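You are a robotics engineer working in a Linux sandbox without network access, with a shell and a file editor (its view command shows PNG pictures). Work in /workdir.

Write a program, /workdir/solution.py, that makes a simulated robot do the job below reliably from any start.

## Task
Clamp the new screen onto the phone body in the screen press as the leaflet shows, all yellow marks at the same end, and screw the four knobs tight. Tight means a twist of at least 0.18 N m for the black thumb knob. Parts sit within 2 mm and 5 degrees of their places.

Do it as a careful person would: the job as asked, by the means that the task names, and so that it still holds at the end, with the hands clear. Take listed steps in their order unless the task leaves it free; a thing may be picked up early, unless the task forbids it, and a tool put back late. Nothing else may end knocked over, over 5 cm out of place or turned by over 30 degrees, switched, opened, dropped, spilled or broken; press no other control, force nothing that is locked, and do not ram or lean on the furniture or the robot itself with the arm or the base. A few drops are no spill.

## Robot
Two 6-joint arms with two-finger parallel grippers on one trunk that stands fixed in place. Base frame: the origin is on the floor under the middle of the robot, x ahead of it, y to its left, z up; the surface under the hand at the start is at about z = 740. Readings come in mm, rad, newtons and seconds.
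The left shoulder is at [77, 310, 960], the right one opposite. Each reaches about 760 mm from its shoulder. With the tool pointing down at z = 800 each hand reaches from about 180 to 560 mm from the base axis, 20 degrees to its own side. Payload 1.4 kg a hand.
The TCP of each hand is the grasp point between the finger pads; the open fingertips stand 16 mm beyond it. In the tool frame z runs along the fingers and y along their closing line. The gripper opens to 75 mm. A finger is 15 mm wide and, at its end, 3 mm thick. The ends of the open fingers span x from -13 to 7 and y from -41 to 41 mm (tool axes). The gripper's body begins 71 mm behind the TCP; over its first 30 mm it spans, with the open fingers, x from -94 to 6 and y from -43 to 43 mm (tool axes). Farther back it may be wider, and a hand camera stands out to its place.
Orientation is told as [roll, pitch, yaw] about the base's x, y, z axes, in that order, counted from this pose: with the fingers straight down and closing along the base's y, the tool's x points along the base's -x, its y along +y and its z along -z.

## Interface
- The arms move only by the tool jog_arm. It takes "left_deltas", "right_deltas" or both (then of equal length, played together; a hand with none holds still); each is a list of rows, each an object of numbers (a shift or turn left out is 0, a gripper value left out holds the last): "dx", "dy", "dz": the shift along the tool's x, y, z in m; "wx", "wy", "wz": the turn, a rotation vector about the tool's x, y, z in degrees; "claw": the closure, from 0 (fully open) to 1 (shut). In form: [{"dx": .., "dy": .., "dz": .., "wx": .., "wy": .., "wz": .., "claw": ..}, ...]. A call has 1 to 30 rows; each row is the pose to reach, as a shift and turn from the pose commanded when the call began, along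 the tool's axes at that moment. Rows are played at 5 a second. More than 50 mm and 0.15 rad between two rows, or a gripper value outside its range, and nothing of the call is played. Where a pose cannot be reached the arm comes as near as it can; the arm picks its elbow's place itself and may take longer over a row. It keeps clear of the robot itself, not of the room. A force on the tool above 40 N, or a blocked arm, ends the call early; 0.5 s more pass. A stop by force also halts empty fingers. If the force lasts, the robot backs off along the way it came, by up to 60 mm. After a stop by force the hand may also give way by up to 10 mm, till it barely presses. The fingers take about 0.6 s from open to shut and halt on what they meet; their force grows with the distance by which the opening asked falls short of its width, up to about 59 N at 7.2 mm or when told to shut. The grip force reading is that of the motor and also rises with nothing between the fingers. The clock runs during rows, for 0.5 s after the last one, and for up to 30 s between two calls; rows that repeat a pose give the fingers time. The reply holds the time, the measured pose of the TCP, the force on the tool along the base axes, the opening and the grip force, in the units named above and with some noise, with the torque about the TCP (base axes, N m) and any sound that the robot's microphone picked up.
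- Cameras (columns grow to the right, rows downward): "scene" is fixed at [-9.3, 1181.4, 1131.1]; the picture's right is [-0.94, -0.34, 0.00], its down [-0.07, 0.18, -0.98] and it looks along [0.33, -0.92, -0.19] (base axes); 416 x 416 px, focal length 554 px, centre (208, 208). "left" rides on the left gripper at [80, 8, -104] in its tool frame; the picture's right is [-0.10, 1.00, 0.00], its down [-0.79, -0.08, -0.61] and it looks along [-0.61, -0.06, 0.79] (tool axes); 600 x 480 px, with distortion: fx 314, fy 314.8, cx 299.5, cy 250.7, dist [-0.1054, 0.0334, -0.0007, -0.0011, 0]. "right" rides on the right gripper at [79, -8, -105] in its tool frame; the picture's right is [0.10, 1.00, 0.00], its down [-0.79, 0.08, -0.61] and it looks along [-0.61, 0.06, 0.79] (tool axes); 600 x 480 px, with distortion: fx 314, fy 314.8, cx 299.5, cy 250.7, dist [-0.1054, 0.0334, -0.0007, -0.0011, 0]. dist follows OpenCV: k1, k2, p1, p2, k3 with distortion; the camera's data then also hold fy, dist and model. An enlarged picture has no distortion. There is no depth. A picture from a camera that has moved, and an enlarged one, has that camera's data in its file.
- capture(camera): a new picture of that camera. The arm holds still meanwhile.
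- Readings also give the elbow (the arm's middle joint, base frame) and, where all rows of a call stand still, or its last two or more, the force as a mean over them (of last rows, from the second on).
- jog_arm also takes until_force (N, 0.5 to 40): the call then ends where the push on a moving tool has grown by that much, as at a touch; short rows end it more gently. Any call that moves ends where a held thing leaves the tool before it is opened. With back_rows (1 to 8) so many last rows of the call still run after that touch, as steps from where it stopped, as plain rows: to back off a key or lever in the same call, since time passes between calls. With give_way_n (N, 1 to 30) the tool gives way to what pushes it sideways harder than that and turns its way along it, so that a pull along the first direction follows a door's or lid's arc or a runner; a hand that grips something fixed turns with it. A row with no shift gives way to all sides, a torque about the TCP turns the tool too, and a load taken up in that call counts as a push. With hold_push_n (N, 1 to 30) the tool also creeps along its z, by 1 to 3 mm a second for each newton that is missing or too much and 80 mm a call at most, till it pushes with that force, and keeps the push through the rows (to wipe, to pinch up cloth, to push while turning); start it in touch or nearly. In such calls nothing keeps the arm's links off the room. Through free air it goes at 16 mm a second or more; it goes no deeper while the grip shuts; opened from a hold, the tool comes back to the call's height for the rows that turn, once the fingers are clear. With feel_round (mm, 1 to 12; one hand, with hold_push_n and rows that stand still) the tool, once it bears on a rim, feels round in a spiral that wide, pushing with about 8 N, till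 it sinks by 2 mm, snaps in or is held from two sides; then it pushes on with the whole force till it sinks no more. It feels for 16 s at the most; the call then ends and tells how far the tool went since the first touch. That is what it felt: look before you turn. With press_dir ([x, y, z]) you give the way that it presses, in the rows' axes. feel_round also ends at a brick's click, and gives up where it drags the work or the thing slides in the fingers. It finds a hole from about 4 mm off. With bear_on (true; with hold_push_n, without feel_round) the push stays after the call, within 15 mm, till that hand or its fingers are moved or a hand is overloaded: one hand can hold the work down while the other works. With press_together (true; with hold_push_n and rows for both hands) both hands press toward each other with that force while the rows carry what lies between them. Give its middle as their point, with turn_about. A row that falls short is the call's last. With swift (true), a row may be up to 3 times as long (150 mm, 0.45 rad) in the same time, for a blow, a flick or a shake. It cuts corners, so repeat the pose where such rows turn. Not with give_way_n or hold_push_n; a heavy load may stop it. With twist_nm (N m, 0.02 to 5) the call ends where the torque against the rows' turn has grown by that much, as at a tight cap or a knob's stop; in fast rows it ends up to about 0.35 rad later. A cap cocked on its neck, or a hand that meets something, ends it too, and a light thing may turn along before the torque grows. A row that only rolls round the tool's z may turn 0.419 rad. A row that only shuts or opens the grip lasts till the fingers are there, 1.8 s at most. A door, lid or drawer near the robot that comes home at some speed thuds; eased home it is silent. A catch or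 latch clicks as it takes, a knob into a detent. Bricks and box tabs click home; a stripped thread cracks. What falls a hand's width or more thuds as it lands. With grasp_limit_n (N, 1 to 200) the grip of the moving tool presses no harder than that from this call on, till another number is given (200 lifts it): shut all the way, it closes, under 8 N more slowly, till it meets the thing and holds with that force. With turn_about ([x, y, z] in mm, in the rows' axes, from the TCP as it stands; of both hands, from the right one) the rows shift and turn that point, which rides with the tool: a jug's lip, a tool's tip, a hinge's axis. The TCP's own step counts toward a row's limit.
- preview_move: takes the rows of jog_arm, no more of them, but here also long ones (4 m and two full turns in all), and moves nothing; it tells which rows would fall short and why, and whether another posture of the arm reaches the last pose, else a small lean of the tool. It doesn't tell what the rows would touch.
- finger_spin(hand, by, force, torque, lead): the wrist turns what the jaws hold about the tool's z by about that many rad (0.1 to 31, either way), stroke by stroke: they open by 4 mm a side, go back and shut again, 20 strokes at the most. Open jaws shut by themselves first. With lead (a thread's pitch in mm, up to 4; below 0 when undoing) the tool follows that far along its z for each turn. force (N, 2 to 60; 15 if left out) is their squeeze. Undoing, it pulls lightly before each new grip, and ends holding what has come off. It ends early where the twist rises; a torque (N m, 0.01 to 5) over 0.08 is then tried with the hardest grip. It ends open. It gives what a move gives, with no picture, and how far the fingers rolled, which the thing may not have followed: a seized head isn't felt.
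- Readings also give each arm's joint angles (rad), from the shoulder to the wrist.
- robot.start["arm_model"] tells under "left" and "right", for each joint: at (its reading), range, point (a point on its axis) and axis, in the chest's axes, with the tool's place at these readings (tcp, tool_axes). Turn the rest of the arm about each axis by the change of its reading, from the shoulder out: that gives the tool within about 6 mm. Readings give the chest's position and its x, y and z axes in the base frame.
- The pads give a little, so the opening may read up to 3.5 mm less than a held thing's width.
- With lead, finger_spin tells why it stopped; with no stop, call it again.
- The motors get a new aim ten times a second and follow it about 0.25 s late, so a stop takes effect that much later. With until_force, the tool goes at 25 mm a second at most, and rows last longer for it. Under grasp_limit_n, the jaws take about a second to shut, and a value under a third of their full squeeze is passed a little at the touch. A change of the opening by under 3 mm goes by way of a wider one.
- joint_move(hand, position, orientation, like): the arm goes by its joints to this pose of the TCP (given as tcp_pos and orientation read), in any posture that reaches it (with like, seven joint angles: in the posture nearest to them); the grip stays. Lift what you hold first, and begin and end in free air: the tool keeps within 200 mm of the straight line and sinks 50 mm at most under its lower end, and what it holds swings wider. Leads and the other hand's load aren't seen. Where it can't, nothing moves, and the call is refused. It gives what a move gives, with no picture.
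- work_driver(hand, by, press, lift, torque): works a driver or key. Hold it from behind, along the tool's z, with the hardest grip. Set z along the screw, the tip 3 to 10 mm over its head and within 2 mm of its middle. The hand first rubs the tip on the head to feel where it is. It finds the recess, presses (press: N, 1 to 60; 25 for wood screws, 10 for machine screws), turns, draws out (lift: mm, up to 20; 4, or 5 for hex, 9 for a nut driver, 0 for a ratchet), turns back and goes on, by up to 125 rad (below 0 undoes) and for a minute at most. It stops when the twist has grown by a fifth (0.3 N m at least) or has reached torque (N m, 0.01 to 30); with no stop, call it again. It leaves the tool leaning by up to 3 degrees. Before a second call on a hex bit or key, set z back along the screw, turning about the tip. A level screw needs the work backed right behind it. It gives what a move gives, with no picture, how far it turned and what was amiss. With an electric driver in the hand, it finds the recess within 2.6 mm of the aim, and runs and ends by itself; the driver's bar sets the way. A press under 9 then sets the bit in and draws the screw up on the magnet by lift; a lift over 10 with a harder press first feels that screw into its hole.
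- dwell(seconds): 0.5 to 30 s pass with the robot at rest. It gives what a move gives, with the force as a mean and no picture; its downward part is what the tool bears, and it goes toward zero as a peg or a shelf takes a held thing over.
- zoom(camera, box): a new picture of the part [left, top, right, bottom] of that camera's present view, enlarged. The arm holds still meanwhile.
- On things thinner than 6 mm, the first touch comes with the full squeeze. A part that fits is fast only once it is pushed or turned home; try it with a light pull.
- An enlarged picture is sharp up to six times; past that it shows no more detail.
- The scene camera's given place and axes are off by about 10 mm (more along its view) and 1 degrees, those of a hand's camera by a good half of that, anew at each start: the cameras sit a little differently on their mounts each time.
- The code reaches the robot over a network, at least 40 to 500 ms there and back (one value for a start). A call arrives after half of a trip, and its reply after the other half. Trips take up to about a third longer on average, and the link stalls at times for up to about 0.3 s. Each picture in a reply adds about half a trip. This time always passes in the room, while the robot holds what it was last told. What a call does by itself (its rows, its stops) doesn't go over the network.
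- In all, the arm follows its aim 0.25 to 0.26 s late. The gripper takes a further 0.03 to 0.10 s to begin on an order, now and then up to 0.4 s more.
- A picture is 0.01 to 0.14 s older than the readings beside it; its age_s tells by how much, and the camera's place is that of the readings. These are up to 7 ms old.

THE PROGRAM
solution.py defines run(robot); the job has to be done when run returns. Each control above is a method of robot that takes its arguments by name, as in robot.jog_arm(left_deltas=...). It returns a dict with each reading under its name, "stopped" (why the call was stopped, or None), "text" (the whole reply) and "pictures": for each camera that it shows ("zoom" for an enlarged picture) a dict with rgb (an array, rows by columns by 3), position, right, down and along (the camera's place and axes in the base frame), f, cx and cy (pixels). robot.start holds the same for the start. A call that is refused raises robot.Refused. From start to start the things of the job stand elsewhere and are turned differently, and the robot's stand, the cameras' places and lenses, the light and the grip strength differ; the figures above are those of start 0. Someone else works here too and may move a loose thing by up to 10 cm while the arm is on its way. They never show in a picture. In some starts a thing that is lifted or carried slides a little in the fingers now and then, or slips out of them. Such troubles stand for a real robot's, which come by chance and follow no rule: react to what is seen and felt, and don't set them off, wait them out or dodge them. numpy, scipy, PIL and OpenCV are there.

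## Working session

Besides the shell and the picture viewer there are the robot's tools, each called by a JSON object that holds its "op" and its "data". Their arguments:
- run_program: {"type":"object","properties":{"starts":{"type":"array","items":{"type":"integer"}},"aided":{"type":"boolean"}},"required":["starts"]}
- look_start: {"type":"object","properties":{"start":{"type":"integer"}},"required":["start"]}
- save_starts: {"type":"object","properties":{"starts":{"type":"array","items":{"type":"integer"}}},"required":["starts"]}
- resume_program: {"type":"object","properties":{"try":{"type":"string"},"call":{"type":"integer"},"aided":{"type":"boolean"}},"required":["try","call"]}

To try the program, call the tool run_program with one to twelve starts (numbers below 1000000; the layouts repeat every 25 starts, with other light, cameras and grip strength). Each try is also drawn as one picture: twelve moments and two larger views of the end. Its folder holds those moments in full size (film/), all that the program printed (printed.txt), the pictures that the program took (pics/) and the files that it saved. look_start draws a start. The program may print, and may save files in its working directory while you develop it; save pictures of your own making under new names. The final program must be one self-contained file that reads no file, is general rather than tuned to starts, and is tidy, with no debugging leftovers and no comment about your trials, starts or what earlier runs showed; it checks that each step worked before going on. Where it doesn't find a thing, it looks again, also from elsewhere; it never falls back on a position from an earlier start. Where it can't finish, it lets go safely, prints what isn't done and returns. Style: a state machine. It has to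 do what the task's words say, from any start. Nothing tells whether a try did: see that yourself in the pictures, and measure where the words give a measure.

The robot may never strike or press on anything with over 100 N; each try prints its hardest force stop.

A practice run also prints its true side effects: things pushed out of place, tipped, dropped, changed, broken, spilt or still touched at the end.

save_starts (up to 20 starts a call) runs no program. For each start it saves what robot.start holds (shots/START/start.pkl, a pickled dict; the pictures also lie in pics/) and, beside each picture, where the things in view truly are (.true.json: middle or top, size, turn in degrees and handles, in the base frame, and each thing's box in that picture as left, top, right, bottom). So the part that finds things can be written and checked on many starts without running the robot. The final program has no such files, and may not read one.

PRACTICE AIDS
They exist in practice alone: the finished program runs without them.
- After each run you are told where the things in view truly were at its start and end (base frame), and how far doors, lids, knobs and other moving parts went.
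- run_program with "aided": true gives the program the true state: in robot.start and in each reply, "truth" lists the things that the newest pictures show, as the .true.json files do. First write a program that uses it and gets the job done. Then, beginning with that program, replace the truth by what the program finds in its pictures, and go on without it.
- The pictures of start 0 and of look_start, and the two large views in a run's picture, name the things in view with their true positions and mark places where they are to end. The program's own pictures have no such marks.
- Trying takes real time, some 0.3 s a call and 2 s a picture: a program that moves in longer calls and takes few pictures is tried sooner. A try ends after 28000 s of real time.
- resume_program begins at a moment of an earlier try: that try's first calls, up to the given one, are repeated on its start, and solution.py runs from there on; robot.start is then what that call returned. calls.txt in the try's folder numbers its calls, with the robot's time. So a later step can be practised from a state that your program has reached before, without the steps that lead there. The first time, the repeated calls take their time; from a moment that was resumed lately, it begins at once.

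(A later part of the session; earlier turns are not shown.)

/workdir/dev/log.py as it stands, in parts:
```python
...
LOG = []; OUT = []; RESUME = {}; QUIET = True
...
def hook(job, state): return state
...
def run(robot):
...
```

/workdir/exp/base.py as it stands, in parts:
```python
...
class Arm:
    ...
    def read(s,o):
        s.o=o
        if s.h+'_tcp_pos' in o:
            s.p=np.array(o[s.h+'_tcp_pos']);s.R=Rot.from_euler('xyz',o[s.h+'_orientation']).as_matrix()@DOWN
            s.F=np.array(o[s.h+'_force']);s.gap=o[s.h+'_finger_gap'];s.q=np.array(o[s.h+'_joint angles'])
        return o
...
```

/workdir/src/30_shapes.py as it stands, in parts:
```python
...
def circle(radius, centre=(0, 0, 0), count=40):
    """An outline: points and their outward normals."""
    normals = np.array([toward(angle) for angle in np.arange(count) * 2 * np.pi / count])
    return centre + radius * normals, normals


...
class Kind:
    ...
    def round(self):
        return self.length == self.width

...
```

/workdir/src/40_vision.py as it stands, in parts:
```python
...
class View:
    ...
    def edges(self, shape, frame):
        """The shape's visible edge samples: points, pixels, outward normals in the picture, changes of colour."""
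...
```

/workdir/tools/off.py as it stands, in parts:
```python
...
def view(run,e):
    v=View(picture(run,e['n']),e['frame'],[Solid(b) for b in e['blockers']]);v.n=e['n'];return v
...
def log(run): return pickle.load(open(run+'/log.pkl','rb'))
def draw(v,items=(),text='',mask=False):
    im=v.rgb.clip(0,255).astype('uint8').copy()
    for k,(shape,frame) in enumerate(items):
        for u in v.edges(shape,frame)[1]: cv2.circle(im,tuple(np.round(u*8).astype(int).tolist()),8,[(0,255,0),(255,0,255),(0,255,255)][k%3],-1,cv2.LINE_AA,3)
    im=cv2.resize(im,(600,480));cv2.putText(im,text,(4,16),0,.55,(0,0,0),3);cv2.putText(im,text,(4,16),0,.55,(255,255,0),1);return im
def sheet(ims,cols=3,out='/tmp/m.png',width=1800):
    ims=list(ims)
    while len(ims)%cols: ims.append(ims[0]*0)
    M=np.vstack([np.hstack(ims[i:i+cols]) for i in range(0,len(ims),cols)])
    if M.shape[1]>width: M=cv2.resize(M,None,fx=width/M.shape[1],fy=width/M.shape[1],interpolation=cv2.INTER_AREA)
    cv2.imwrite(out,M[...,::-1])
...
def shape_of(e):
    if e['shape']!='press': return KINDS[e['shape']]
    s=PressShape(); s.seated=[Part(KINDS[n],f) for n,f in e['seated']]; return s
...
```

{"op": "run_program", "data": {"starts": [0,1,3,4,6,8], "aided": true}}

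```text
start 0: the program ran to its end; ended at 681 s after 330 calls; force stops 0; side effects: none; picture: runs/012_start0/film.png
truly, at the start (base frame, mm): red silicone pad middle [600.0, 230.0, 757.0], turned -90.0 degrees; purple phone body middle [600.0, 328.0, 758.0], turned -90.0 degrees; new black screen middle [600.0, -30.0, 756.0], turned -90.0 degrees; padded press plate middle [600.0, -128.0, 760.0], turned -90.0 degrees; blue clamp bar middle [493.0, 280.0, 753.0], turned -90.0 degrees; blue clamp bar middle [296.0, 83.0, 745.0], turned -54.0 degrees; white nylon collar middle [301.0, -11.0, 744.0], turned -95.0 degrees; white nylon collar middle [407.0, 119.0, 752.0], turned -56.0 degrees; white nylon collar middle [348.0, -232.0, 744.0], turned -14.0 degrees; white nylon collar middle [528.0, -207.0, 752.0], turned 16.0 degrees; black thumb knob middle [413.0, -25.0, 755.0], turned -57.0 degrees; black thumb knob middle [344.0, -107.0, 747.0], turned 2.0 degrees; black thumb knob middle [404.0, -147.0, 755.0], turned -119.0 degrees; black thumb knob middle [417.0, -302.0, 747.0], turned -112.0 degrees; screen press base middle [538.0, 100.0, 779.0], turned -90.0 degrees; beige work board middle [538.0, 100.0, 747.0], turned -90.0 degrees
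truly, at the end (base frame, mm): red silicone pad middle [538.0, 100.0, 762.0], turned -90.0 degrees; purple phone body middle [538.0, 100.0, 768.0], turned -90.0 degrees; new black screen middle [538.0, 100.0, 773.0], turned -90.0 degrees; padded press plate middle [538.0, 100.0, 779.0], turned 90.0 degrees; blue clamp bar middle [571.0, 100.0, 789.0], turned -90.0 degrees; blue clamp bar middle [505.0, 100.0, 789.0], turned -90.0 degrees; white nylon collar middle [301.0, -11.0, 744.0], turned -95.0 degrees; white nylon collar middle [407.0, 119.0, 752.0], turned -56.0 degrees; white nylon collar middle [348.0, -232.0, 744.0], turned -14.0 degrees; white nylon collar middle [571.0, 146.0, 798.0], turned -41.0 degrees; black thumb knob middle [413.0, -25.0, 755.0], turned -57.0 degrees; black thumb knob middle [344.0, -107.0, 747.0], turned 2.0 degrees; black thumb knob middle [404.0, -147.0, 755.0], turned -119.0 degrees; black thumb knob middle [417.0, -302.0, 747.0], turned -112.0 degrees; screen press base middle [538.0, 100.0, 779.0], turned -90.0 degrees; beige work board middle [538.0, 100.0, 747.0], turned -90.0 degrees
calls 330 sim 681 wall 864 cpu 79

start 1: the program ran to its end; ended at 484 s after 248 calls; force stops 0; side effects: none; picture: runs/012_start1/film.png
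truly, at the start (base frame, mm): red silicone pad middle [600.0, 230.0, 757.0], turned -90.0 degrees; purple phone body middle [600.0, 328.0, 758.0], turned -90.0 degrees; new black screen middle [600.0, -30.0, 756.0], turned -90.0 degrees; padded press plate middle [600.0, -128.0, 760.0], turned -90.0 degrees; blue clamp bar middle [253.0, 208.0, 745.0], turned -142.0 degrees; blue clamp bar middle [435.0, 340.0, 753.0], turned 95.0 degrees; white nylon collar middle [502.0, 226.0, 752.0], turned -162.0 degrees; white nylon collar middle [499.0, -122.0, 752.0], turned -143.0 degrees; white nylon collar middle [654.0, -243.0, 744.0], turned -30.0 degrees; white nylon collar middle [543.0, -193.0, 752.0], turned 169.0 degrees; black thumb knob middle [373.0, 67.0, 747.0], turned 101.0 degrees; black thumb knob middle [360.0, 18.0, 747.0], turned -62.0 degrees; black thumb knob middle [332.0, -72.0, 747.0], turned 150.0 degrees; black thumb knob middle [355.0, -169.0, 747.0], turned 66.0 degrees; screen press base middle [538.0, 100.0, 779.0], turned -90.0 degrees; beige work board middle [538.0, 100.0, 747.0], turned -90.0 degrees
truly, at the end (base frame, mm): red silicone pad middle [538.0, 100.0, 762.0], turned -90.0 degrees; purple phone body middle [538.0, 100.0, 768.0], turned -90.0 degrees; new black screen middle [538.0, 100.0, 773.0], turned -90.0 degrees; padded press plate middle [538.0, 100.0, 779.0], turned -90.0 degrees; blue clamp bar middle [253.0, 208.0, 745.0], turned -142.0 degrees; blue clamp bar middle [571.0, 99.0, 789.0], turned 90.0 degrees; white nylon collar middle [502.0, 226.0, 752.0], turned -162.0 degrees; white nylon collar middle [499.0, -122.0, 752.0], turned -143.0 degrees; white nylon collar middle [654.0, -243.0, 744.0], turned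 -30.0 degrees; white nylon collar middle [543.0, -193.0, 752.0], turned 169.0 degrees; black thumb knob middle [373.0, 67.0, 747.0], turned 101.0 degrees; black thumb knob middle [332.0, -72.0, 747.0], turned 150.0 degrees; black thumb knob middle [355.0, -169.0, 747.0], turned 66.0 degrees; screen press base middle [538.0, 100.0, 779.0], turned -90.0 degrees; beige work board middle [538.0, 100.0, 747.0], turned -90.0 degrees
[248 484] SETBACK PICK the left arm stopped: out of reach
calls 248 sim 484 wall 654 cpu 74

start 3: the program ran to its end; ended at 276 s after 139 calls; force stops 0; side effects: none; picture: runs/012_start3/film.png
truly, at the start (base frame, mm): red silicone pad middle [600.0, 230.0, 757.0], turned -90.0 degrees; purple phone body middle [600.0, 328.0, 758.0], turned -90.0 degrees; new black screen middle [600.0, -30.0, 756.0], turned -90.0 degrees; padded press plate middle [600.0, -128.0, 760.0], turned -90.0 degrees; blue clamp bar middle [576.0, 393.0, 753.0], turned 5.0 degrees; blue clamp bar middle [419.0, 358.0, 753.0], turned 94.0 degrees; white nylon collar middle [418.0, 139.0, 752.0], turned 1.0 degrees; white nylon collar middle [408.0, 66.0, 752.0], turned -13.0 degrees; white nylon collar middle [671.0, 147.0, 752.0], turned 87.0 degrees; white nylon collar middle [543.0, -218.0, 752.0], turned 42.0 degrees; black thumb knob middle [459.0, -19.0, 755.0], turned 100.0 degrees; black thumb knob middle [336.0, -9.0, 747.0], turned -132.0 degrees; black thumb knob middle [394.0, -80.0, 749.0], turned -89.0 degrees; black thumb knob middle [429.0, -254.0, 747.0], turned -75.0 degrees; screen press base middle [538.0, 100.0, 779.0], turned -90.0 degrees; beige work board middle [538.0, 100.0, 747.0], turned -90.0 degrees
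truly, at the end (base frame, mm): red silicone pad middle [600.0, 230.0, 757.0], turned -90.0 degrees; purple phone body middle [600.0, 328.0, 758.0], turned -90.0 degrees; new black screen middle [600.0, -30.0, 756.0], turned -90.0 degrees; padded press plate middle [600.0, -128.0, 760.0], turned -90.0 degrees; blue clamp bar middle [505.0, 100.0, 765.0], turned -90.0 degrees; blue clamp bar middle [419.0, 358.0, 753.0], turned 94.0 degrees; white nylon collar middle [418.0, 139.0, 752.0], turned 0.0 degrees; white nylon collar middle [408.0, 66.0, 752.0], turned -13.0 degrees; white nylon collar middle [671.0, 147.0, 752.0], turned 87.0 degrees; white nylon collar middle [543.0, -218.0, 752.0], turned 42.0 degrees; black thumb knob middle [459.0, -19.0, 755.0], turned 100.0 degrees; black thumb knob middle [336.0, -9.0, 747.0], turned -132.0 degrees; black thumb knob middle [394.0, -80.0, 749.0], turned -89.0 degrees; black thumb knob middle [429.0, -254.0, 747.0], turned -75.0 degrees; screen press base middle [538.0, 100.0, 779.0], turned -90.0 degrees; beige work board middle [538.0, 100.0, 747.0], turned -90.0 degrees
[139 276] SETBACK PICK the fingers do not get down beside the clamp bar
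calls 139 sim 276 wall 412 cpu 57

start 4: the program ran to its end; ended at 271 s after 112 calls; force stops 0; side effects: none; picture: runs/012_start4/film.png
truly, at the start (base frame, mm): red silicone pad middle [600.0, 230.0, 757.0], turned -90.0 degrees; purple phone body middle [600.0, 328.0, 758.0], turned -90.0 degrees; new black screen middle [600.0, -30.0, 756.0], turned -90.0 degrees; padded press plate middle [600.0, -128.0, 760.0], turned -90.0 degrees; blue clamp bar middle [315.0, 65.0, 745.0], turned -59.0 degrees; blue clamp bar middle [299.0, 342.0, 745.0], turned 46.0 degrees; white nylon collar middle [323.0, -232.0, 744.0], turned -82.0 degrees; white nylon collar middle [525.0, -286.0, 744.0], turned 117.0 degrees; white nylon collar middle [340.0, -107.0, 744.0], turned -38.0 degrees; white nylon collar middle [494.0, -238.0, 744.0], turned 84.0 degrees; black thumb knob middle [414.0, 36.0, 755.0], turned 76.0 degrees; black thumb knob middle [485.0, -64.0, 755.0], turned -62.0 degrees; black thumb knob middle [424.0, -113.0, 755.0], turned 104.0 degrees; black thumb knob middle [456.0, -168.0, 755.0], turned -40.0 degrees
truly, at the end (base frame, mm): red silicone pad middle [600.0, 230.0, 757.0], turned -90.0 degrees; purple phone body middle [600.0, 328.0, 758.0], turned -90.0 degrees; new black screen middle [600.0, -30.0, 756.0], turned -90.0 degrees; padded press plate middle [600.0, -128.0, 760.0], turned -90.0 degrees; blue clamp bar middle [299.0, 342.0, 745.0], turned 46.0 degrees; white nylon collar middle [323.0, -232.0, 744.0], turned -82.0 degrees; white nylon collar middle [380.0, -28.0, 744.0], turned 115.0 degrees; white nylon collar middle [340.0, -107.0, 744.0], turned -38.0 degrees; black thumb knob middle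 [414.0, 36.0, 755.0], turned 76.0 degrees; black thumb knob middle [485.0, -64.0, 755.0], turned -62.0 degrees; black thumb knob middle [424.0, -113.0, 755.0], turned 104.0 degrees; black thumb knob middle [456.0, -168.0, 755.0], turned -40.0 degrees; screen press base middle [538.0, 100.0, 779.0], turned -90.0 degrees; beige work board middle [538.0, 100.0, 747.0], turned -90.0 degrees; screen press leaflet middle [814.0, 109.0, 873.0], turned -89.0 degrees
[112 271] SETBACK PICK the fingers do not get down beside the collar
calls 112 sim 271 wall 346 cpu 56

start 6: the program ran to its end; ended at 245 s after 106 calls; force stops 0; side effects: press knob1 is still touched; picture: runs/012_start6/film.png
truly, at the start (base frame, mm): red silicone pad middle [600.0, 230.0, 757.0], turned -90.0 degrees; purple phone body middle [600.0, 328.0, 758.0], turned -90.0 degrees; new black screen middle [600.0, -30.0, 756.0], turned -90.0 degrees; padded press plate middle [600.0, -128.0, 760.0], turned -90.0 degrees; blue clamp bar middle [329.0, 297.0, 745.0], turned -157.0 degrees; blue clamp bar middle [466.0, 390.0, 753.0], turned -63.0 degrees; white nylon collar middle [407.0, -211.0, 752.0], turned 112.0 degrees; white nylon collar middle [527.0, -232.0, 744.0], turned -176.0 degrees; white nylon collar middle [356.0, 107.0, 744.0], turned -120.0 degrees; white nylon collar middle [389.0, -140.0, 744.0], turned 24.0 degrees; black thumb knob middle [440.0, -12.0, 755.0], turned -90.0 degrees; black thumb knob middle [488.0, -99.0, 755.0], turned 59.0 degrees; black thumb knob middle [440.0, -126.0, 755.0], turned -90.0 degrees; black thumb knob middle [526.0, -284.0, 747.0], turned 58.0 degrees; screen press base middle [538.0, 100.0, 779.0], turned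 -90.0 degrees; beige work board middle [538.0, 100.0, 747.0], turned -90.0 degrees
truly, at the end (base frame, mm): red silicone pad middle [600.0, 230.0, 757.0], turned -90.0 degrees; purple phone body middle [600.0, 328.0, 758.0], turned -90.0 degrees; new black screen middle [600.0, -30.0, 756.0], turned -90.0 degrees; padded press plate middle [600.0, -128.0, 760.0], turned -90.0 degrees; blue clamp bar middle [329.0, 297.0, 745.0], turned -157.0 degrees; blue clamp bar middle [466.0, 390.0, 753.0], turned -63.0 degrees; white nylon collar middle [407.0, -211.0, 752.0], turned 112.0 degrees; white nylon collar middle [356.0, 107.0, 744.0], turned -120.0 degrees; white nylon collar middle [389.0, -140.0, 744.0], turned 24.0 degrees; black thumb knob middle [440.0, -12.0, 755.0], turned -90.0 degrees; black thumb knob middle [572.0, 53.0, 817.0], turned 80.0 degrees; black thumb knob middle [440.0, -126.0, 755.0], turned -90.0 degrees; black thumb knob middle [526.0, -284.0, 747.0], turned 58.0 degrees; screen press base middle [538.0, 100.0, 779.0], turned -90.0 degrees; beige work board middle [538.0, 100.0, 747.0], turned -90.0 degrees; screen press leaflet middle [820.0, 74.0, 873.0], turned -90.0 degrees
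calls 106 sim 243 wall 322 cpu 56

start 8: the program ran to its end; ended at 195 s after 102 calls; force stops 0; side effects: press knob0 is still touched; picture: runs/012_start8/film.png
truly, at the start (base frame, mm): red silicone pad middle [600.0, 280.0, 757.0], turned -90.0 degrees; purple phone body middle [600.0, 378.0, 758.0], turned -90.0 degrees; new black screen middle [600.0, 20.0, 756.0], turned -90.0 degrees; padded press plate middle [600.0, -78.0, 760.0], turned -90.0 degrees; blue clamp bar middle [493.0, 330.0, 753.0], turned -90.0 degrees; blue clamp bar middle [335.0, 326.0, 745.0], turned -128.0 degrees; white nylon collar middle [307.0, 193.0, 744.0], turned -47.0 degrees; white nylon collar middle [377.0, 122.0, 744.0], turned -21.0 degrees; white nylon collar middle [291.0, 122.0, 744.0], turned -178.0 degrees; white nylon collar middle [342.0, -8.0, 744.0], turned -162.0 degrees; black thumb knob middle [501.0, 58.0, 755.0], turned -98.0 degrees; black thumb knob middle [296.0, 15.0, 747.0], turned -132.0 degrees; black thumb knob middle [332.0, -58.0, 747.0], turned 55.0 degrees; black thumb knob middle [524.0, -145.0, 755.0], turned -79.0 degrees; screen press base middle [538.0, 150.0, 779.0], turned -90.0 degrees; beige work board middle [538.0, 150.0, 747.0], turned -90.0 degrees
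truly, at the end (base frame, mm): red silicone pad middle [600.0, 280.0, 757.0], turned -90.0 degrees; purple phone body middle [600.0, 378.0, 758.0], turned -90.0 degrees; new black screen middle [600.0, 20.0, 756.0], turned -90.0 degrees; padded press plate middle [600.0, -78.0, 760.0], turned -90.0 degrees; blue clamp bar middle [493.0, 330.0, 753.0], turned -90.0 degrees; blue clamp bar middle [335.0, 326.0, 745.0], turned -128.0 degrees; white nylon collar middle [307.0, 193.0, 744.0], turned -47.0 degrees; white nylon collar middle [377.0, 122.0, 744.0], turned -21.0 degrees; white nylon collar middle [291.0, 122.0, 744.0], turned -178.0 degrees; white nylon collar middle [342.0, -8.0, 744.0], turned -162.0 degrees; black thumb knob middle [571.0, 197.0, 815.0], turned -65.0 degrees; black thumb knob middle [296.0, 15.0, 747.0], turned -132.0 degrees; black thumb knob middle [332.0, -58.0, 747.0], turned 55.0 degrees; black thumb knob middle [524.0, -145.0, 755.0], turned -79.0 degrees; screen press base middle [538.0, 150.0, 779.0], turned -90.0 degrees; beige work board middle [538.0, 150.0, 747.0], turned -90.0 degrees
calls 102 sim 194 wall 271 cpu 49
```

```bash
cd /workdir
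sed -n '/resid/,$p' runs/012_start0/out.txt | cut -c1-170 | grep -v -e loose -e "fit sight" | head -150
```

```text
[49 89] resid 18 [1.1, 1.15, 0.8, 0.24, 0.15, 0.15] [527.4 103.3 760.4]
[49 89] SURVEY  
[74 144] CHOOSE  
[74 144] MEASURE red pad [592.3 233.  757.5]
[78 165]     fit measure red pad 0.82 247 at [588.2 235.2 754.5] tilt 0 d [-4.1  2.3 -0.5  0.1 -0.2  0.6]
[78 165] PICK red pad [588.2 235.2 757. ]
[78 165]   grasp left yaw 1 lean 18 gap 75.0 cost 0.0 seat [0. 0.]
[80 168]     fit track_part red pad 0.82 103 at [589.1 236.7 753.8] tilt 0 d [ 0.9  1.5 -0.7  0.1 -0.2  0.3]
[83 176]     swing tip [588.2 235.8 748.6] lag [ 0. 25. -5.  4. -0.  2.] F [-0.7  0.6  1.1] gap 75.0
[84 176]     fit track_part red pad 0.83 104 at [588.4 234.9 752.5] tilt 0 d [-0.7 -1.8 -1.3  0.1  0.1 -0.1]
[85 179]     set_gap tip [588.3 235.4 749.3] lag [ 0.  3. -3.  1.  1.  0.] F [0.1 0.5 0.4] gap 58.0
[87 181] INSERT red pad [588.4 234.8 755. ]
[89 185]    REL [ 1.1 -1.  36.7] axis [-0.9  0.9] yaw 0.0 grip [-1.5 -0.4 -4.3]
[92 191]    REL [ 4.7 -2.4 37.2] axis [-1.5  1.3] yaw -0.0 grip [-1.3 -0.4 -4.2]
[93 194]     swing tip [525.1 103.3 772.4] lag [ 1. 29. -6.  5.  2.  1.] F [-1.3  0.8  2.4] gap 58.0
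[94 194]    REL [-0.9  0.2 18.2] axis [0.6 0.5] yaw -0.1 grip [-1.8 -0.4 -4.1]
[95 197]     lower tip [525.8 103.1 757.6] lag [  1.  45.  15. -26.  -2.   1.] F [-0.3  0.   7.3] gap 58.0
[96 197]    REL [-0.4  0.1  4.4] axis [-0.1  0.7] yaw 0.0 grip [-1.5 -0.4 -4.1]
[97 199]     set_gap tip [525.1 103.8 759.7] lag [-0.  7. -4. -4. -2.  0.] F [-2.3  1.6  0.9] gap 67.9
[98 202] VERIFY red pad [588.4 234.8 755. ]
[100 204]     fit verify red pad 0.75 114 at [528.4 104.4 759.4] tilt 1 d [-0.   0.2 -0.3  0.1  0.5 -0.2]
[100 204] CHOOSE red pad [588.4 234.8 755. ]
[100 204] MEASURE phone body [587.7 331.2 758.8]
[104 211]     fit measure phone body 0.90 365 at [592.4 334.4 756.5] tilt 0 d [4.7 3.2 1.5 0.1 0.1 0.8]
[104 211] PICK phone body [592.4 334.4 760.3]
[104 211]   grasp left yaw 1 lean 18 gap 75.0 cost 0.0 seat [0. 0.]
[106 216]     fit track_part phone body 0.91 134 at [587.7 335.7 754. ] tilt 0 d [-4.7  1.3 -2.5  0.3  0.1  0.1]
[108 223]     swing tip [585.3 335.1 750.1] lag [ 1. 28. -7.  6. -2. -0.] F [-3.2 -0.8  0.9] gap 74.9
[109 223]     fit track_part phone body 0.93 188 at [587.2 334.4 752.9] tilt 0 d [-0.5 -1.4 -1.2 -0.1  0.  -0.1]
[110 225]     set_gap tip [585.7 335.1 751.1] lag [ 0.  2. -0.  0. -1. -0.] F [-0.1  0.9 -0.5] gap 58.2
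[112 228] INSERT phone body [587.2 334.3 756.7]
[114 232]    REL [ 2.8  0.2 33.5] axis [-2.5  1.2] yaw 0.2 grip [-2.4 -0.4 -2.7]
[116 236]    REL [ 3.6 -1.7 33.6] axis [-2.5  1.6] yaw -0.1 grip [-2.4 -0.4 -2.7]
[117 238]     swing tip [524.5 104.  769.9] lag [-0. 21. -6. 14.  1.  1.] F [-3.4  1.9  0.4] gap 58.2
[118 238]    REL [-0.8  0.2 14.3] axis [-0.5  0.9] yaw -0.1 grip [-2.2 -0.4 -2.7]
[119 241]     lower tip [524.9 103.6 762.3] lag [  1.  38.  20. -29.  -2.   1.] F [ 3.4 -2.2  8.9] gap 58.2
[120 241]    REL [-0.6  0.1  7.8] axis [-0.7  0.9] yaw -0.0 grip [-2.2 -0.4 -2.8]
[121 243]     set_gap tip [524.5 103.2 761.2] lag [ -0.   3. -11.  10.   2.   2.] F [-4.9  1.5 -0.7] gap 68.2
[122 245] VERIFY phone body [587.2 334.3 756.7]
[124 248]     fit verify phone body 0.86 173 at [528.2 102.9 765.1] tilt 0 d [-0.2  0.   0.3 -0.4 -0.3 -0.1]
[124 248] CHOOSE phone body [587.2 334.3 756.7]
[124 248] MEASURE screen [593.  -27.1 756.5]
[129 260]     fit measure screen 0.97 194 at [593.  -25.7 753.5] tilt 1 d [ 0.   1.4 -1.5 -1.   0.1  0.8]
[129 260] PICK screen [593.  -25.7 755. ]
[129 260]   grasp left yaw 1 lean 39 gap 75.0 cost 0.8 seat [0. 0.]
[132 270]     fit track_part screen 0.93 93 at [595.2 -27.4 755.7] tilt 0 d [ 2.1 -1.7  2.2 -0.2 -0.   0.2]
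[134 275]     swing tip [596.8 -26.1 749.5] lag [  1.  36. -29.  12.   2.   1.] F [-8.4  6.3  1. ] gap 75.0
[135 275]     fit track_part screen 0.69 69 at [595.3 -27.9 755.1] tilt 1 d [ 0.1 -0.5 -0.6 -0.1 -0.7 -0.3]
[136 277]     set_gap tip [597.8 -27.4 750.7] lag [ 1. -4. 12. -5. -0.  2.] F [ 6.5 -4.8  2.2] gap 57.7
[138 280] INSERT screen [595.3 -27.9 756.6]
[140 285]    REL [ 4.3 -5.2 33.9] axis [0.1 0.5] yaw -0.4 grip [-1.5 -0.5 -5.3]
[143 290]    REL [ 3.6 -0.8 33.2] axis [ 0.1 -0.9] yaw 0.0 grip [-1.7 -0.6 -5.2]
[146 298]     swing tip [527.1 103.2 774. ] lag [ 1. 29. -2.  3.  0. -0.] F [-1.2  1.7  3.2] gap 57.7
[147 298]    REL [-0.  -0.8 19.3] axis [ 1.5 -1. ] yaw -0.2 grip [-1.9 -0.7 -4.9]
[148 301]     lower tip [529.4 103.  771.1] lag [  1.  47.  14. -20.  -8.   2.] F [-2.1  0.9  7.6] gap 57.7
[149 301]    REL [ 3.3 -1.  18. ] axis [ 1.5 -0.8] yaw 0.3 grip [-3.1 -0.9 -4.7]
[150 302]     set_gap tip [531.3 103.1 768.5] lag [-1. -9. -1. 15. -4.  3.] F [ 0.6 -0.2 -0.9] gap 67.8
[151 305] VERIFY screen [595.3 -27.9 756.6]
[153 308]     fit verify screen 0.76 76 at [529.1 103.8 771.5] tilt 1 d [-0.5  0.5 -0.4  0.2  0.3 -0.1]
[153 308] CHOOSE screen [595.3 -27.9 756.6]
[153 308] MEASURE press plate [ 589.8 -129.6  761.8]
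[158 319]     fit measure press plate 0.86 298 at [ 592.3 -124.6  754.9] tilt 0 d [ 2.5  5.  -0.1 -0.4 -0.   0.8]
[158 319] PICK press plate [ 592.3 -124.5  761.7]
[158 319]   grasp right yaw 1 lean 21 gap 75.0 cost 0.1 seat None
[160 322]     fit track_part press plate 0.84 122 at [ 593.5 -126.2  754.3] tilt 0 d [ 1.2 -1.7 -0.6 -0.3 -0.1 -0.2]
[162 329]     swing tip [ 590.9 -126.4  748.4] lag [-0. 24. -5.  3. -0.  0.] F [-6.2 -2.9  0.7] gap 75.0
[163 329]     fit track_part press plate 0.93 136 at [ 593.4 -125.7  753.9] tilt 0 d [-0.2  0.5 -0.5 -0.1  0.   0.1]
[164 331]     set_gap tip [ 591.7 -126.1  749.2] lag [ 0. -1.  7. -2. -0.  0.] F [4.9 2.5 1.4] gap 58.7
[166 333] SET_DOWN press plate [ 593.4 -125.6  760.7]
[168 346]     swing tip [472.2 -84.2 746.6] lag [ 1. 39. -0. -0.  0.  0.] F [-3.5 -0.5  4.2] gap 58.7
[169 348]     set_gap tip [469.2 -83.1 748.2] lag [ -2.   3.   2. -12.  -6.  -3.] F [-2.5 -0.7  1.3] gap 68.6
[170 350] MEASURE press plate [472.6 -81.5 759.4]
[174 358]     fit measure press plate 0.86 269 at [473.6 -83.8 747.5] tilt 0 d [ 1.  -2.3 -5.1 -0.4 -0.3 -0.2]
[174 358] PICK press plate [473.5 -83.8 754.3]
[174 358]   grasp left yaw -101 lean 30 gap 75.0 cost 0.8 seat [0. 0.]
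[177 367]     fit track_part press plate 0.97 101 at [471.9 -87.5 748.5] tilt 1 d [-1.6 -3.7  0.9 -0.7 -0.1 -0.2]
[178 372]     swing tip [472.6 -94.  748.4] lag [-1. 41. -7.  6.  4. -1.] F [-3.8  2.7  3.8] gap 74.8
[179 372]     fit track_part press plate 0.92 135 at [471.4 -88.1 748. ] tilt 1 d [-0.5 -0.6  0.1  0.1  0.  -0.1]
[180 374]     set_gap tip [470.9 -94.3 749.7] lag [ -1.   1.   4. -10.   5.  -1.] F [-2.8  2.7 -0.2] gap 58.4
[182 376] INSERT press plate [471.4 -88.1 754.8]
[185 384]    REL [-1.  -2.7 29.5] axis [-0.  -0.6] yaw -0.5 grip [ 5.7 -0.3 -3.3]
[190 395]    REL [ 0.9  0.5 28.5] axis [-0.7 -1.4] yaw -0.1 grip [ 5.7 -0.3 -3.4]
[194 405]     swing tip [532.  103.9 777.7] lag [ 1. 27. -2.  2. -1.  1.] F [-0.2  0.4  1.9] gap 58.4
[195 405]    REL [ 1.4  0.8 18.5] axis [-0.7 -1.6] yaw 0.0 grip [ 3.8 -0.1 -2.6]
[196 407]     lower tip [532.7 103.  773.7] lag [  0.  37.  15. -17.   0.   1.] F [ 1.  -0.6  6. ] gap 58.4
[197 407]    REL [ 1.1 -0.2 15.8] axis [-1.9 -1.2] yaw -0.4 grip [ 4.4 -0.4 -3.5]
[198 409]     set_gap tip [532.  103.5 772.9] lag [ 0.  1. -7.  4. -1.  1.] F [ 0.7  0.3 -0.9] gap 68.5
[199 412] VERIFY press plate [471.4 -88.1 754.8]
[201 414]     fit verify press plate 0.89 126 at [529.2 103.6 774.7] tilt 0 d [-0.   0.  -0.1 -0.2 -0.  -0.3]
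[201 414] CHOOSE press plate [471.4 -88.1 754.8]
[201 414] MEASURE clamp bar [475.7 287.6 753. ]
[205 424]     fit measure clamp bar 0.89 289 at [479.9 282.8 746.9] tilt 2 d [ 4.2 -4.9 -1.1  0.5 -1.7  0.7]
[205 424] PICK clamp bar [479.8 282.7 751.9]
[205 424]   grasp left yaw -89 lean 33 gap 46 cost 0.6 seat [33.  0.]
[207 429]     fit track_part clamp bar 0.82 139 at [476.4 281.7 745.5] tilt 1 d [-3.3 -1.  -1.4 -0.5  1.3  0.4]
[209 435]     swing tip [475.7 281.1 745.8] lag [ 0. 43. -3.  5. -1. -0.] F [-3.1  0.6  5.1] gap 46.1
[210 435]     fit track_part clamp bar 0.94 135 at [475.6 281.3 744.6] tilt 1 d [-0.8 -0.4 -0.   0.4  0.1 -0.3]
[211 437]     set_gap tip [477.2 280.6 747.3] lag [-2.  3.  1. -0.  3. -4.] F [3.2 0.9 1.4] gap 18.8
[213 439] INSERT clamp bar [475.7 281.3 749.6]
[215 444]    REL [ 1.3  2.7 57.9] axis [0.2 0.4] yaw 0.2 grip [ 1.6 -0.5  0.5]
[220 454]    REL [-0.6 -0.9 51.1] axis [0.7 1.5] yaw 0.1 grip [ 1.6 -0.5  0.5]
[225 467]     swing tip [560.  100.5 806.9] lag [ 0. 31. -9.  9.  2. -0.] F [-3.9  0.4  1.3] gap 18.8
[226 467]    REL [-0.6 -1.3 46.4] axis [0.8 1.6] yaw -0.2 grip [ 1.7 -0.5  0.4]
[227 470]     lower tip [558.9  98.9 783.6] lag [ -3.  36.   6. -14.  10.  -2.] F [-4.2  2.1  3.3] gap 18.8
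[228 470]    REL [-0.3 -1.2 24. ] axis [0.6 1.9] yaw -0.2 grip [ 2.  -0.5  0.3]
[229 472]     set_gap tip [558.6  99.2 785.9] lag [-4.  6. -2. -4.  5. -1.] F [-7.1  1.6  0.2] gap 34.9
[230 474] VERIFY clamp bar [475.7 281.3 749.6]
[232 478]     fit verify clamp bar 0.67 106 at [562.1 101.2 785.6] tilt 1 d [-0.4  0.4 -0.3  0.3 -0.   0. ]
[232 478] CHOOSE clamp bar [475.7 281.3 749.6]
[232 478] MEASURE clamp bar [282.   84.4 745. ]
[236 485]     fit measure clamp bar 0.96 310 at [284.6  82.2 740.1] tilt 0 d [ 2.5 -2.2  0.1  0.2 -0.4 -0.6]
[236 485] PICK clamp bar [284.5  82.2 745.1]
[236 485]   grasp left yaw -53 lean 18 gap 46 cost 0.6 seat [-33.   0.]
[238 488]     fit track_part clamp bar 0.99 142 at [283.3  81.7 740.9] tilt 0 d [-1.2 -0.5  0.8 -0.2 -0.   0.3]
[240 494]     swing tip [280.8  81.5 739.9] lag [ 2. 45.  4. -3.  3.  2.] F [-3.3  3.4  9.5] gap 45.8
[241 494]     fit track_part clamp bar 1.00 144 at [281.4  81.3 739.4] tilt 0 d [-1.9 -0.4 -0.6  0.1  0.3 -0.2]
[242 496]     set_gap tip [281.5  80.7 741.2] lag [-3.  6. -2. -1.  4. -0.] F [-0.7  0.2  1.7] gap 19.0
[244 498] INSERT clamp bar [281.5  81.4 744.4]
[246 503]    REL [ 3.5 -3.2 63.1] axis [-1.1  0.6] yaw -0.1 grip [ 0.9 -0.3  0.5]
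[249 509]    REL [ 4.3 -1.4 63.1] axis [-1.4  0.1] yaw 0.0 grip [ 0.8 -0.3  0.6]
[254 522]     swing tip [489.8 101.4 809.2] lag [ 0. 35. -2. -6.  1. -1.] F [-6.5  3.   2.5] gap 19.0
[255 522]    REL [-2.2 -0.  50. ] axis [ 0.7 -0.4] yaw -0.1 grip [ 0.8 -0.3  0.7]
[256 526]     lower tip [490.3  99.3 806.6] lag [ -1.  71.  46. -80.   7.  -1.] F [ 0.4  0.1 16.5] gap 19.0
[257 526]    REL [-2.  -0.3 49.3] axis [0.3 0.4] yaw 0.1 grip [ 0.7 -0.3  0.8]
[259 528]    REL [-3.   1.  53.2] axis [ 1.  -0.1] yaw 0.1 grip [ 0.7 -0.3  0.8]
[264 541]     swing tip [491.9  98.9 808.8] lag [-1. 33. -3.  3.  0.  0.] F [-1.2  1.8  1.9] gap 19.0
[265 541]    REL [-0.2 -1.9 49. ] axis [0.6 0.4] yaw -0.2 grip [ 0.7 -0.3  0.9]
[266 544]     lower tip [491.2  99.4 782.5] lag [ -2.  34.  12. -20.  -1.  -1.] F [ 0.  -0.2  5.6] gap 19.0
[267 544]    REL [-0.4 -0.8 23. ] axis [ 0.8 -0.1] yaw -0.1 grip [ 0.8 -0.3  0.9]
[268 547]     set_gap tip [486.   98.9 784.4] lag [  0.   8.  -6. -17.   7.   2.] F [-1.6  0.8  1.4] gap 34.9
[269 549] VERIFY clamp bar [281.5  81.4 744.4]
[271 553]     fit verify clamp bar 0.86 136 at [495.6  99.6 784.8] tilt 0 d [-0.5 -0.5 -0.4  0.2 -0.3 -0.2]
[271 553] CHOOSE clamp bar [281.5  81.4 744.4]
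[271 553] MEASURE collar [ 521.8 -209.2  752. ]
[276 565]     fit measure collar 0.98 163 at [ 520.6 -204.8  747.8] tilt 0 d [-1.2  4.4 -0.2 -0.3  0.2  0.1]
[276 565] PICK collar [ 520.6 -204.8  751.8]
[276 565]   grasp right yaw 75 lean 18 gap 42 cost 0.4 seat None
[278 571]     fit track_part collar 1.00 83 at [ 520.6 -206.   747.6] tilt 0 d [ 0.  -1.2 -0.2 -0.1  0.1  0.8]
[282 582]     swing tip [ 519.2 -206.7  746.3] lag [ 1. 40. -3.  2. -1. -0.] F [-6.2 -1.4  5.3] gap 41.6
[283 582]     fit track_part collar 0.96 80 at [ 519.5 -205.5  746.5] tilt 0 d [-1.1  0.6  0.4 -0.   0.2 -0. ]
[284 585]     swing tip [ 526.8 -205.5  762.8] lag [ -2. -31.   6.  -6.   0.  -2.] F [ 6.9  1.5 -1.2] gap 41.7
[287 593]     swing tip [ 519.3 -205.6  746.5] lag [ 1. 42. -2.  2.  1.  0.] F [-5.5 -0.9  4.5] gap 41.6
[288 593]     fit track_part collar 0.98 81 at [ 519.4 -205.3  746.5] tilt 0 d [-0.2  0.2  0.2 -0.2 -0.1 -0.1]
[289 594]     set_gap tip [ 519.1 -205.8  747.5] lag [-1. -0.  5. -7. -2. -1.] F [-1.6  0.7  1. ] gap 13.9
[291 597] SET_DOWN collar [ 519.4 -205.2  750.5]
[293 610]     swing tip [354.6  18.4 739.2] lag [ 1. 42. -1.  2.  0. -0.] F [-3.3 -3.1  5.7] gap 13.7
[294 612]     set_gap tip [355.7  22.8 740.8] lag [-2.  2.  2. 10. -7. -2.] F [0.5 1.2 1. ] gap 29.7
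[295 614] MEASURE collar [356.1  18.6 744.1]
[300 627]     fit measure collar 0.99 162 at [351.8  18.3 741.8] tilt 0 d [-4.3 -0.2  1.7 -0.1  0.1 -0.6]
[300 627] PICK collar [351.8  18.3 745.8]
```

```bash
cd /workdir && cat > tools/sent.py <<'E'
exec(open('/workdir/tools/off.py').read())
np.set_printoptions(precision=1)
run=sys.argv[1];R=[tuple(map(int,a.split('-'))) for a in sys.argv[2:]];prev={}
for e in log(run):
    if e['kind']=='sent':
        p=prev.get(e['side'],e);prev[e['side']]=e
        if any(a<=e['n']<=b for a,b in R): print(e['n'],e['tag'][:6],'moved',((e['angles']-p['angles'])*1000).round().astype(int),'lag',((e['command']-e['angles'])*1000).round().astype(int),'j3=%.2f'%e['angles'][2],e['force'])
E
python3 tools/sent.py runs/012_start0 131-136 214-227 245-266; sed -n '/300 627/,$p' runs/012_start0/out.txt | cut -c1-150 | grep -v -e loose -e track -e set_gap| tail -22
```

```text
131 follow moved [-1018  1177 -1179  -625   374  -917] lag [  6   7   7 -12   0   3] j3=0.62 [-6.7  5.   1.2]
133 aim moved [ -1   1   9 -18  17   5] lag [  1  -2 -16   4   2  -1] j3=0.63 [ 0.8  0.4 -0.6]
134 swing moved [ -1  26  29 -12  -2  -1] lag [  1  36 -29  12   2   1] j3=0.66 [-8.4  6.3  1. ]
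136 set_ga moved [ -1   6 -15   5   0   0] lag [ 1 -4 12 -5  0  2] j3=0.64 [ 6.5 -4.8  2.2]
214 follow moved [-357  344 -788  200   17 -416] lag [ -1 -13   3 -16  -7   0] j3=0.75 [ 5.  -1.6 -0.2]
216 aim moved [ -1  -1  20 -13 -10  -1] lag [ -2   3 -24   4  -5   0] j3=0.77 [2.5 0.2 0.1]
217 aim moved [ 1  6  3 -3 -6  4] lag [-1 -6 -3 -9 -6 -4] j3=0.78 [ 7.  -0.9  0.5]
218 aim moved [  0  -2   5 -10  -5  -3] lag [ 0  2 -5 -7 -4 -2] j3=0.78 [-0.4 -0.5 -1. ]
219 aim moved [ 0  1 -2 -2 -1 -1] lag [  0  -1   2 -11  -4  -1] j3=0.78 [ 3.1 -1.6  0.8]
221 aim moved [-2  2 -2  9 12  3] lag [-1  1 -3 -8 -4 -2] j3=0.78 [ 4.9 -0.4 -0.1]
222 aim moved [ 1  0 -5 -4 -7 -3] lag [ -1   0   5 -10  -3   1] j3=0.77 [ 5.2 -1.1  0.4]
223 aim moved [  0  -2   9 -11  -2   1] lag [ 0  2 -9  1 -6  2] j3=0.78 [ 2.7 -1.  -0.4]
224 aim moved [ 1  3 -2  2 -4  5] lag [-1 -3  2 -4 -3 -3] j3=0.78 [ 5.6 -3.   1. ]
225 swing moved [ 0  6  9 -9 -2  0] lag [ 0 31 -9  9  2  0] j3=0.79 [-3.9  0.4  1.3]
227 lower moved [ -1  14  68 -84  -8  -1] lag [ -3  36   6 -14  10  -2] j3=0.86 [-4.2  2.1  3.3]
245 follow moved [  358   537 -1080   694  -229   985] lag [  3   1 -12  -2  -2   6] j3=1.19 [-2.6  0.3 -0.1]
247 aim moved [-4  1 -2 13 11 -3] lag [ 1  2 -2 -8 -2  1] j3=1.18 [-0.8  0.1  0.1]
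248 aim moved [  1   0   1 -10   0   2] lag [-1  0 -1 -4  1 -2] j3=1.19 [-0.8  0.9 -0.4]
250 aim moved [-1  0 -1  8 -3 -3] lag [-2  3 -4 -5  2  1] j3=1.18 [-1.2  0.  -0.3]
251 aim moved [  1   0   1 -10  -2   4] lag [-1  0 -1  0  0 -1] j3=1.19 [-0.4  0.3  0.6]
252 aim moved [-1  0  0  6 -2 -3] lag [ 1  0  0 -5 -2  2] j3=1.18 [ 0.9 -0.3 -0.5]
253 aim moved [ 2  0  1 -2 -2  2] lag [-2  0 -1 -5  0  1] j3=1.19 [ 2.9 -1.5  0.3]
254 swing moved [ 0 31  2  6 -1  1] lag [ 0 35 -2 -6  1 -1] j3=1.19 [-6.5  3.   2.5]
256 lower moved [ -2  -3  17 -24  -4  -2] lag [ -1  71  46 -80   7  -1] j3=1.20 [ 0.4  0.1 16.5]
258 follow moved [  0   0 -37  48   5  -1] lag [ -3 -11   6  -5  -2  -1] j3=1.17 [ 4.4 -2.2 -0.3]
260 aim moved [  0   0   5 -10   4   1] lag [-3  4 -8 -4 -1 -2] j3=1.17 [-1.5  1.  -1.2]
261 aim moved [  0   1  -1 -14 -10  -4] lag [ 0 -1  1  2  1  3] j3=1.17 [ 1.3 -1.   0.5]
262 aim moved [ 0 -1  1  7  3  4] lag [ 0  1 -1 -3 -2  1] j3=1.17 [-1.2  0.1 -0.3]
263 aim moved [ 1  0  0 -4 -4  3] lag [-1  0  0 -1  2 -2] j3=1.17 [-1.1 -0.7  0.1]
264 swing moved [ 1 11  3 -3  0  0] lag [-1 33 -3  3  0  0] j3=1.18 [-1.2  1.8  1.9]
266 lower moved [ -1  32  50 -80   3  -1] lag [ -2  34  12 -20  -1  -1] j3=1.23 [ 0.  -0.2  5.6]
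[300 627]     fit measure collar 0.99 162 at [351.8  18.3 741.8] tilt 0 d [-4.3 -0.2  1.7 -0.1  0.1 -0.6]
[300 627] PICK collar [351.8  18.3 745.8]
[300 627]   grasp left yaw -45 lean 18 gap 42 cost -0.5 seat [33. 47.]
[305 640]     swing tip [350.9  18.4 739.3] lag [ 1. 42.  1. -0.  2.  0.] F [-4.1  3.9  5.8] gap 42.0
[309 645]     fit sight_grip collar 0.98 55 at [351.1  18.1 779.9] tilt 0 d [-0.4  0.1 -0.1  0.4  0.  -0.1]
[309 645] INSERT collar [350.8  19.2 743.9]
[312 650]     fit sight_grip collar 0.95 53 at [562.5 146.3 823.5] tilt 1 d [-0.1 -0.   0.1 -0.   0.   0. ]
[312 650]     fit sight_press press 0.97 97 at [529.2 102.7 759.7] tilt 0 d [ 0.2  2.2 -0.4  0.1 -0.  -0. ]
[312 650]    REL [ 0.9 -3.9 63.7] axis [-1.  -0.4] yaw 26.7 grip [ 1.3 -0.3 -1.1]
[318 661]     fit sight_grip collar 1.00 56 at [561.1 150.2 815.4] tilt 2 d [ 0.   0.   0.   0.  -0.1 -0. ]
[318 661]     fit sight_press press 0.89 79 at [528.9 103.  759.2] tilt 0 d [-0.3  0.2 -0.5  0.  -0.1 -0. ]
[318 661]    REL [-0.1 -0.2 56.1] axis [-1.1 -1.5] yaw 26.8 grip [ 1.3 -0.3 -1.1]
[323 673]     swing tip [560.  150.9 802.1] lag [ 0. 27. -8.  8. -2. -0.] F [-5.9  1.8  0.5] gap 13.6
[325 673]     fit sight_grip collar 0.98 55 at [558.6 150.8 802.4] tilt 2 d [ 0.1 -0.  -0.1 -0.  -0.   0. ]
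[325 673]     fit sight_press press 0.99 75 at [527.9 102.5 757.8] tilt 0 d [-1.  -0.5 -1.4  0.1  0.  -0. ]
[325 673]    REL [-1.7  0.9 44.6] axis [-0.3 -1.8] yaw 26.8 grip [ 1.3 -0.3 -1. ]
[326 676]     lower tip [560.5 150.6 791.8] lag [ -0.  31.  26. -28.  -0.   1.] F [ 0.2 -0.1  4.6] gap 13.6
[328 676]     fit sight_grip collar 0.89 50 at [559.1 150.3 792.1] tilt 2 d [ 0.  -0.  -0.1  0.1  0.3  0. ]
[328 676]     fit sight_press press 0.97 85 at [527.8 101.9 757.9] tilt 0 d [-0.1 -0.6  0.  -0.1  0.2 -0.1]
[328 676]    REL [-1.2  0.9 34.3] axis [-0.1 -2.1] yaw 26.9 grip [ 1.3 -0.3 -1. ]
```

```bash
cd /workdir && cat > tools/fits.py <<'E'
exec(open('/workdir/tools/off.py').read())
ims=[];cols=3;bare=False
for a in sys.argv[1:]:
    if a=='bare': bare=True
    elif ':' not in a: cols=int(a)
    else:
        r,ns=a.split(':');r='runs/%s_start%s'%tuple(r.split('/'));ns=list(map(int,ns.split(',')))
        F=[e for e in log(r) if e['kind']=='fit']
        for n in ns:
            es=[(e,v) for e in F for v in e['views'] if v['n']==n]
            if not es: ims.append(draw(view(r,[e for e in log(r) if e['kind']=='look' and e['n']==n][0]),[],str(n)));continue
            v=view(r,es[0][1]);im=v.rgb.clip(0,255).astype('uint8').copy()
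            for k,(e,w) in enumerate(es):
                if not bare:
                    for u in view(r,w).edges(shape_of(e),e['frame'])[1]: cv2.circle(im,tuple(np.round(u*8).astype(int).tolist()),8,[(0,255,0),(255,0,255),(0,255,255)][k%3],-1,cv2.LINE_AA,3)
            v.rgb=im.astype('float32');ims.append(draw(v,[],'%d '%n+' '.join('%s %.2f'%(e['tag'],e['share']) for e,_ in es)))
sheet(ims,cols)
E
grep -e fit -e REL -e swing runs/012_start6/out.txt | tail -12 | cut -c1-150; grep -e fit -e REL -e swing runs/012_start8/out.txt | tail -12| cut -c1-150; python3 tools/fits.py 012/0:311,312,325,255,226,147 012/8:101,102 012/6:106
```

```text
[88 210]     fit track_part knob 0.94 77 at [501.  -98.7 751.4] tilt 2 d [-0.7  0.1  0.5 -0.9 -1.  -0.3]
[91 215]     fit sight_grip knob 0.95 54 at [498.4 -99.  784.4] tilt 2 d [-0.  -0.2  0.1 -0.2 -0.3 -0. ]
[94 219]     fit sight_grip knob 0.96 55 at [584.4  54.  821.4] tilt 3 d [-0.3  0.1  0.1  0.1 -0.2 -0.1]
[94 219]     fit sight_press press 0.92 186 at [551.5 103.1 761.4] tilt 0 d [ 1.8  0.1  2.1 -0.2 -0.1  0.2]
[94 219]    REL [-0.2 -2.4 59.7] axis [-2.7  0.6] yaw 23.0 grip [ 1.3 -0.2 -1. ]
[101 234]     fit sight_grip knob 0.93 53 at [588.4  54.9 825.1] tilt 2 d [-0.1  0.   0.  -0.1  0.1  0. ]
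[101 234]     fit sight_press press 0.94 187 at [551.3 102.6 761.3] tilt 0 d [-0.3 -0.5 -0.1 -0.2 -0.1  0.1]
[101 234]    REL [ 4.1 -1.  63.6] axis [-1.8 -0.4] yaw 23.2 grip [ 1.4 -0.2 -1.1]
[104 243]     swing tip [585.7  55.  810.3] lag [ 0. 33.  1. -0. -0.  0.] F [-7.5  2.7  1.8] gap 23.8
[106 243]     fit sight_grip knob 0.93 53 at [584.9  55.7 810.7] tilt 1 d [ 0.2 -0.  -0.1 -0.1 -0.2  0. ]
[106 243]     fit sight_press press 0.93 186 at [550.9 102.1 760.3] tilt 0 d [-0.4 -0.6 -1.  -0.  -0.1  0.1]
[106 243]    REL [ 0.9  0.5 50.3] axis [-0.5 -0.8] yaw 23.2 grip [ 1.3 -0.2 -1. ]
[85 168]     fit track_part knob 0.86 66 at [501.3  64.3 749.3] tilt 1 d [-1.7 -1.  -1.3  0.7  0.1 -0.4]
[88 172]     fit sight_grip knob 0.90 47 at [496.9  64.7 784.6] tilt 1 d [ 0.3 -0.7 -0.3 -0.6 -0.4  0. ]
[91 177]     fit sight_grip knob 0.90 47 at [575.7 203.2 822.2] tilt 3 d [ 0.7 -0.2 -0.5 -0.1 -1.5 -0. ]
[91 177]     fit sight_press press 0.94 251 at [542.1 157.8 759.6] tilt 0 d [ 1.8 -1.   0.   0.3 -0.1  0.2]
[91 177]    REL [ 1.7 -2.  62.3] axis [-2.6  0.8] yaw 31.9 grip [-1.7 -0.4  0.4]
[97 187]     fit sight_grip knob 0.90 47 at [577.  204.1 819.2] tilt 3 d [ 0.4 -0.1 -0.3  0.  -0.5 -0. ]
[97 187]     fit sight_press press 0.92 243 at [541.7 156.8 759.7] tilt 0 d [-0.4 -1.   0.1  0.2 -0.2 -0. ]
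[97 187]    REL [ 3.4 -0.1 59.2] axis [-3.2  0.1] yaw 32.5 grip [-2.  -0.4  0.8]
[100 194]     swing tip [571.1 205.2 807.6] lag [ 1. 34. -7.  6. -3.  0.] F [-5.4  2.   2.4] gap 24.5
[102 194]     fit sight_grip knob 0.89 42 at [573.1 204.2 807.4] tilt 2 d [ 0.2  0.  -0.  -0.1 -1.5 -0. ]
[102 194]     fit sight_press press 0.94 220 at [541.2 156.6 758.9] tilt 0 d [-0.5 -0.2 -0.8  0.3  0.  -0. ]
[102 194]    REL [-0.3  0.3 48.2] axis [-1.6 -0.2] yaw 32.3 grip [-2.1 -0.3  0.9]
```

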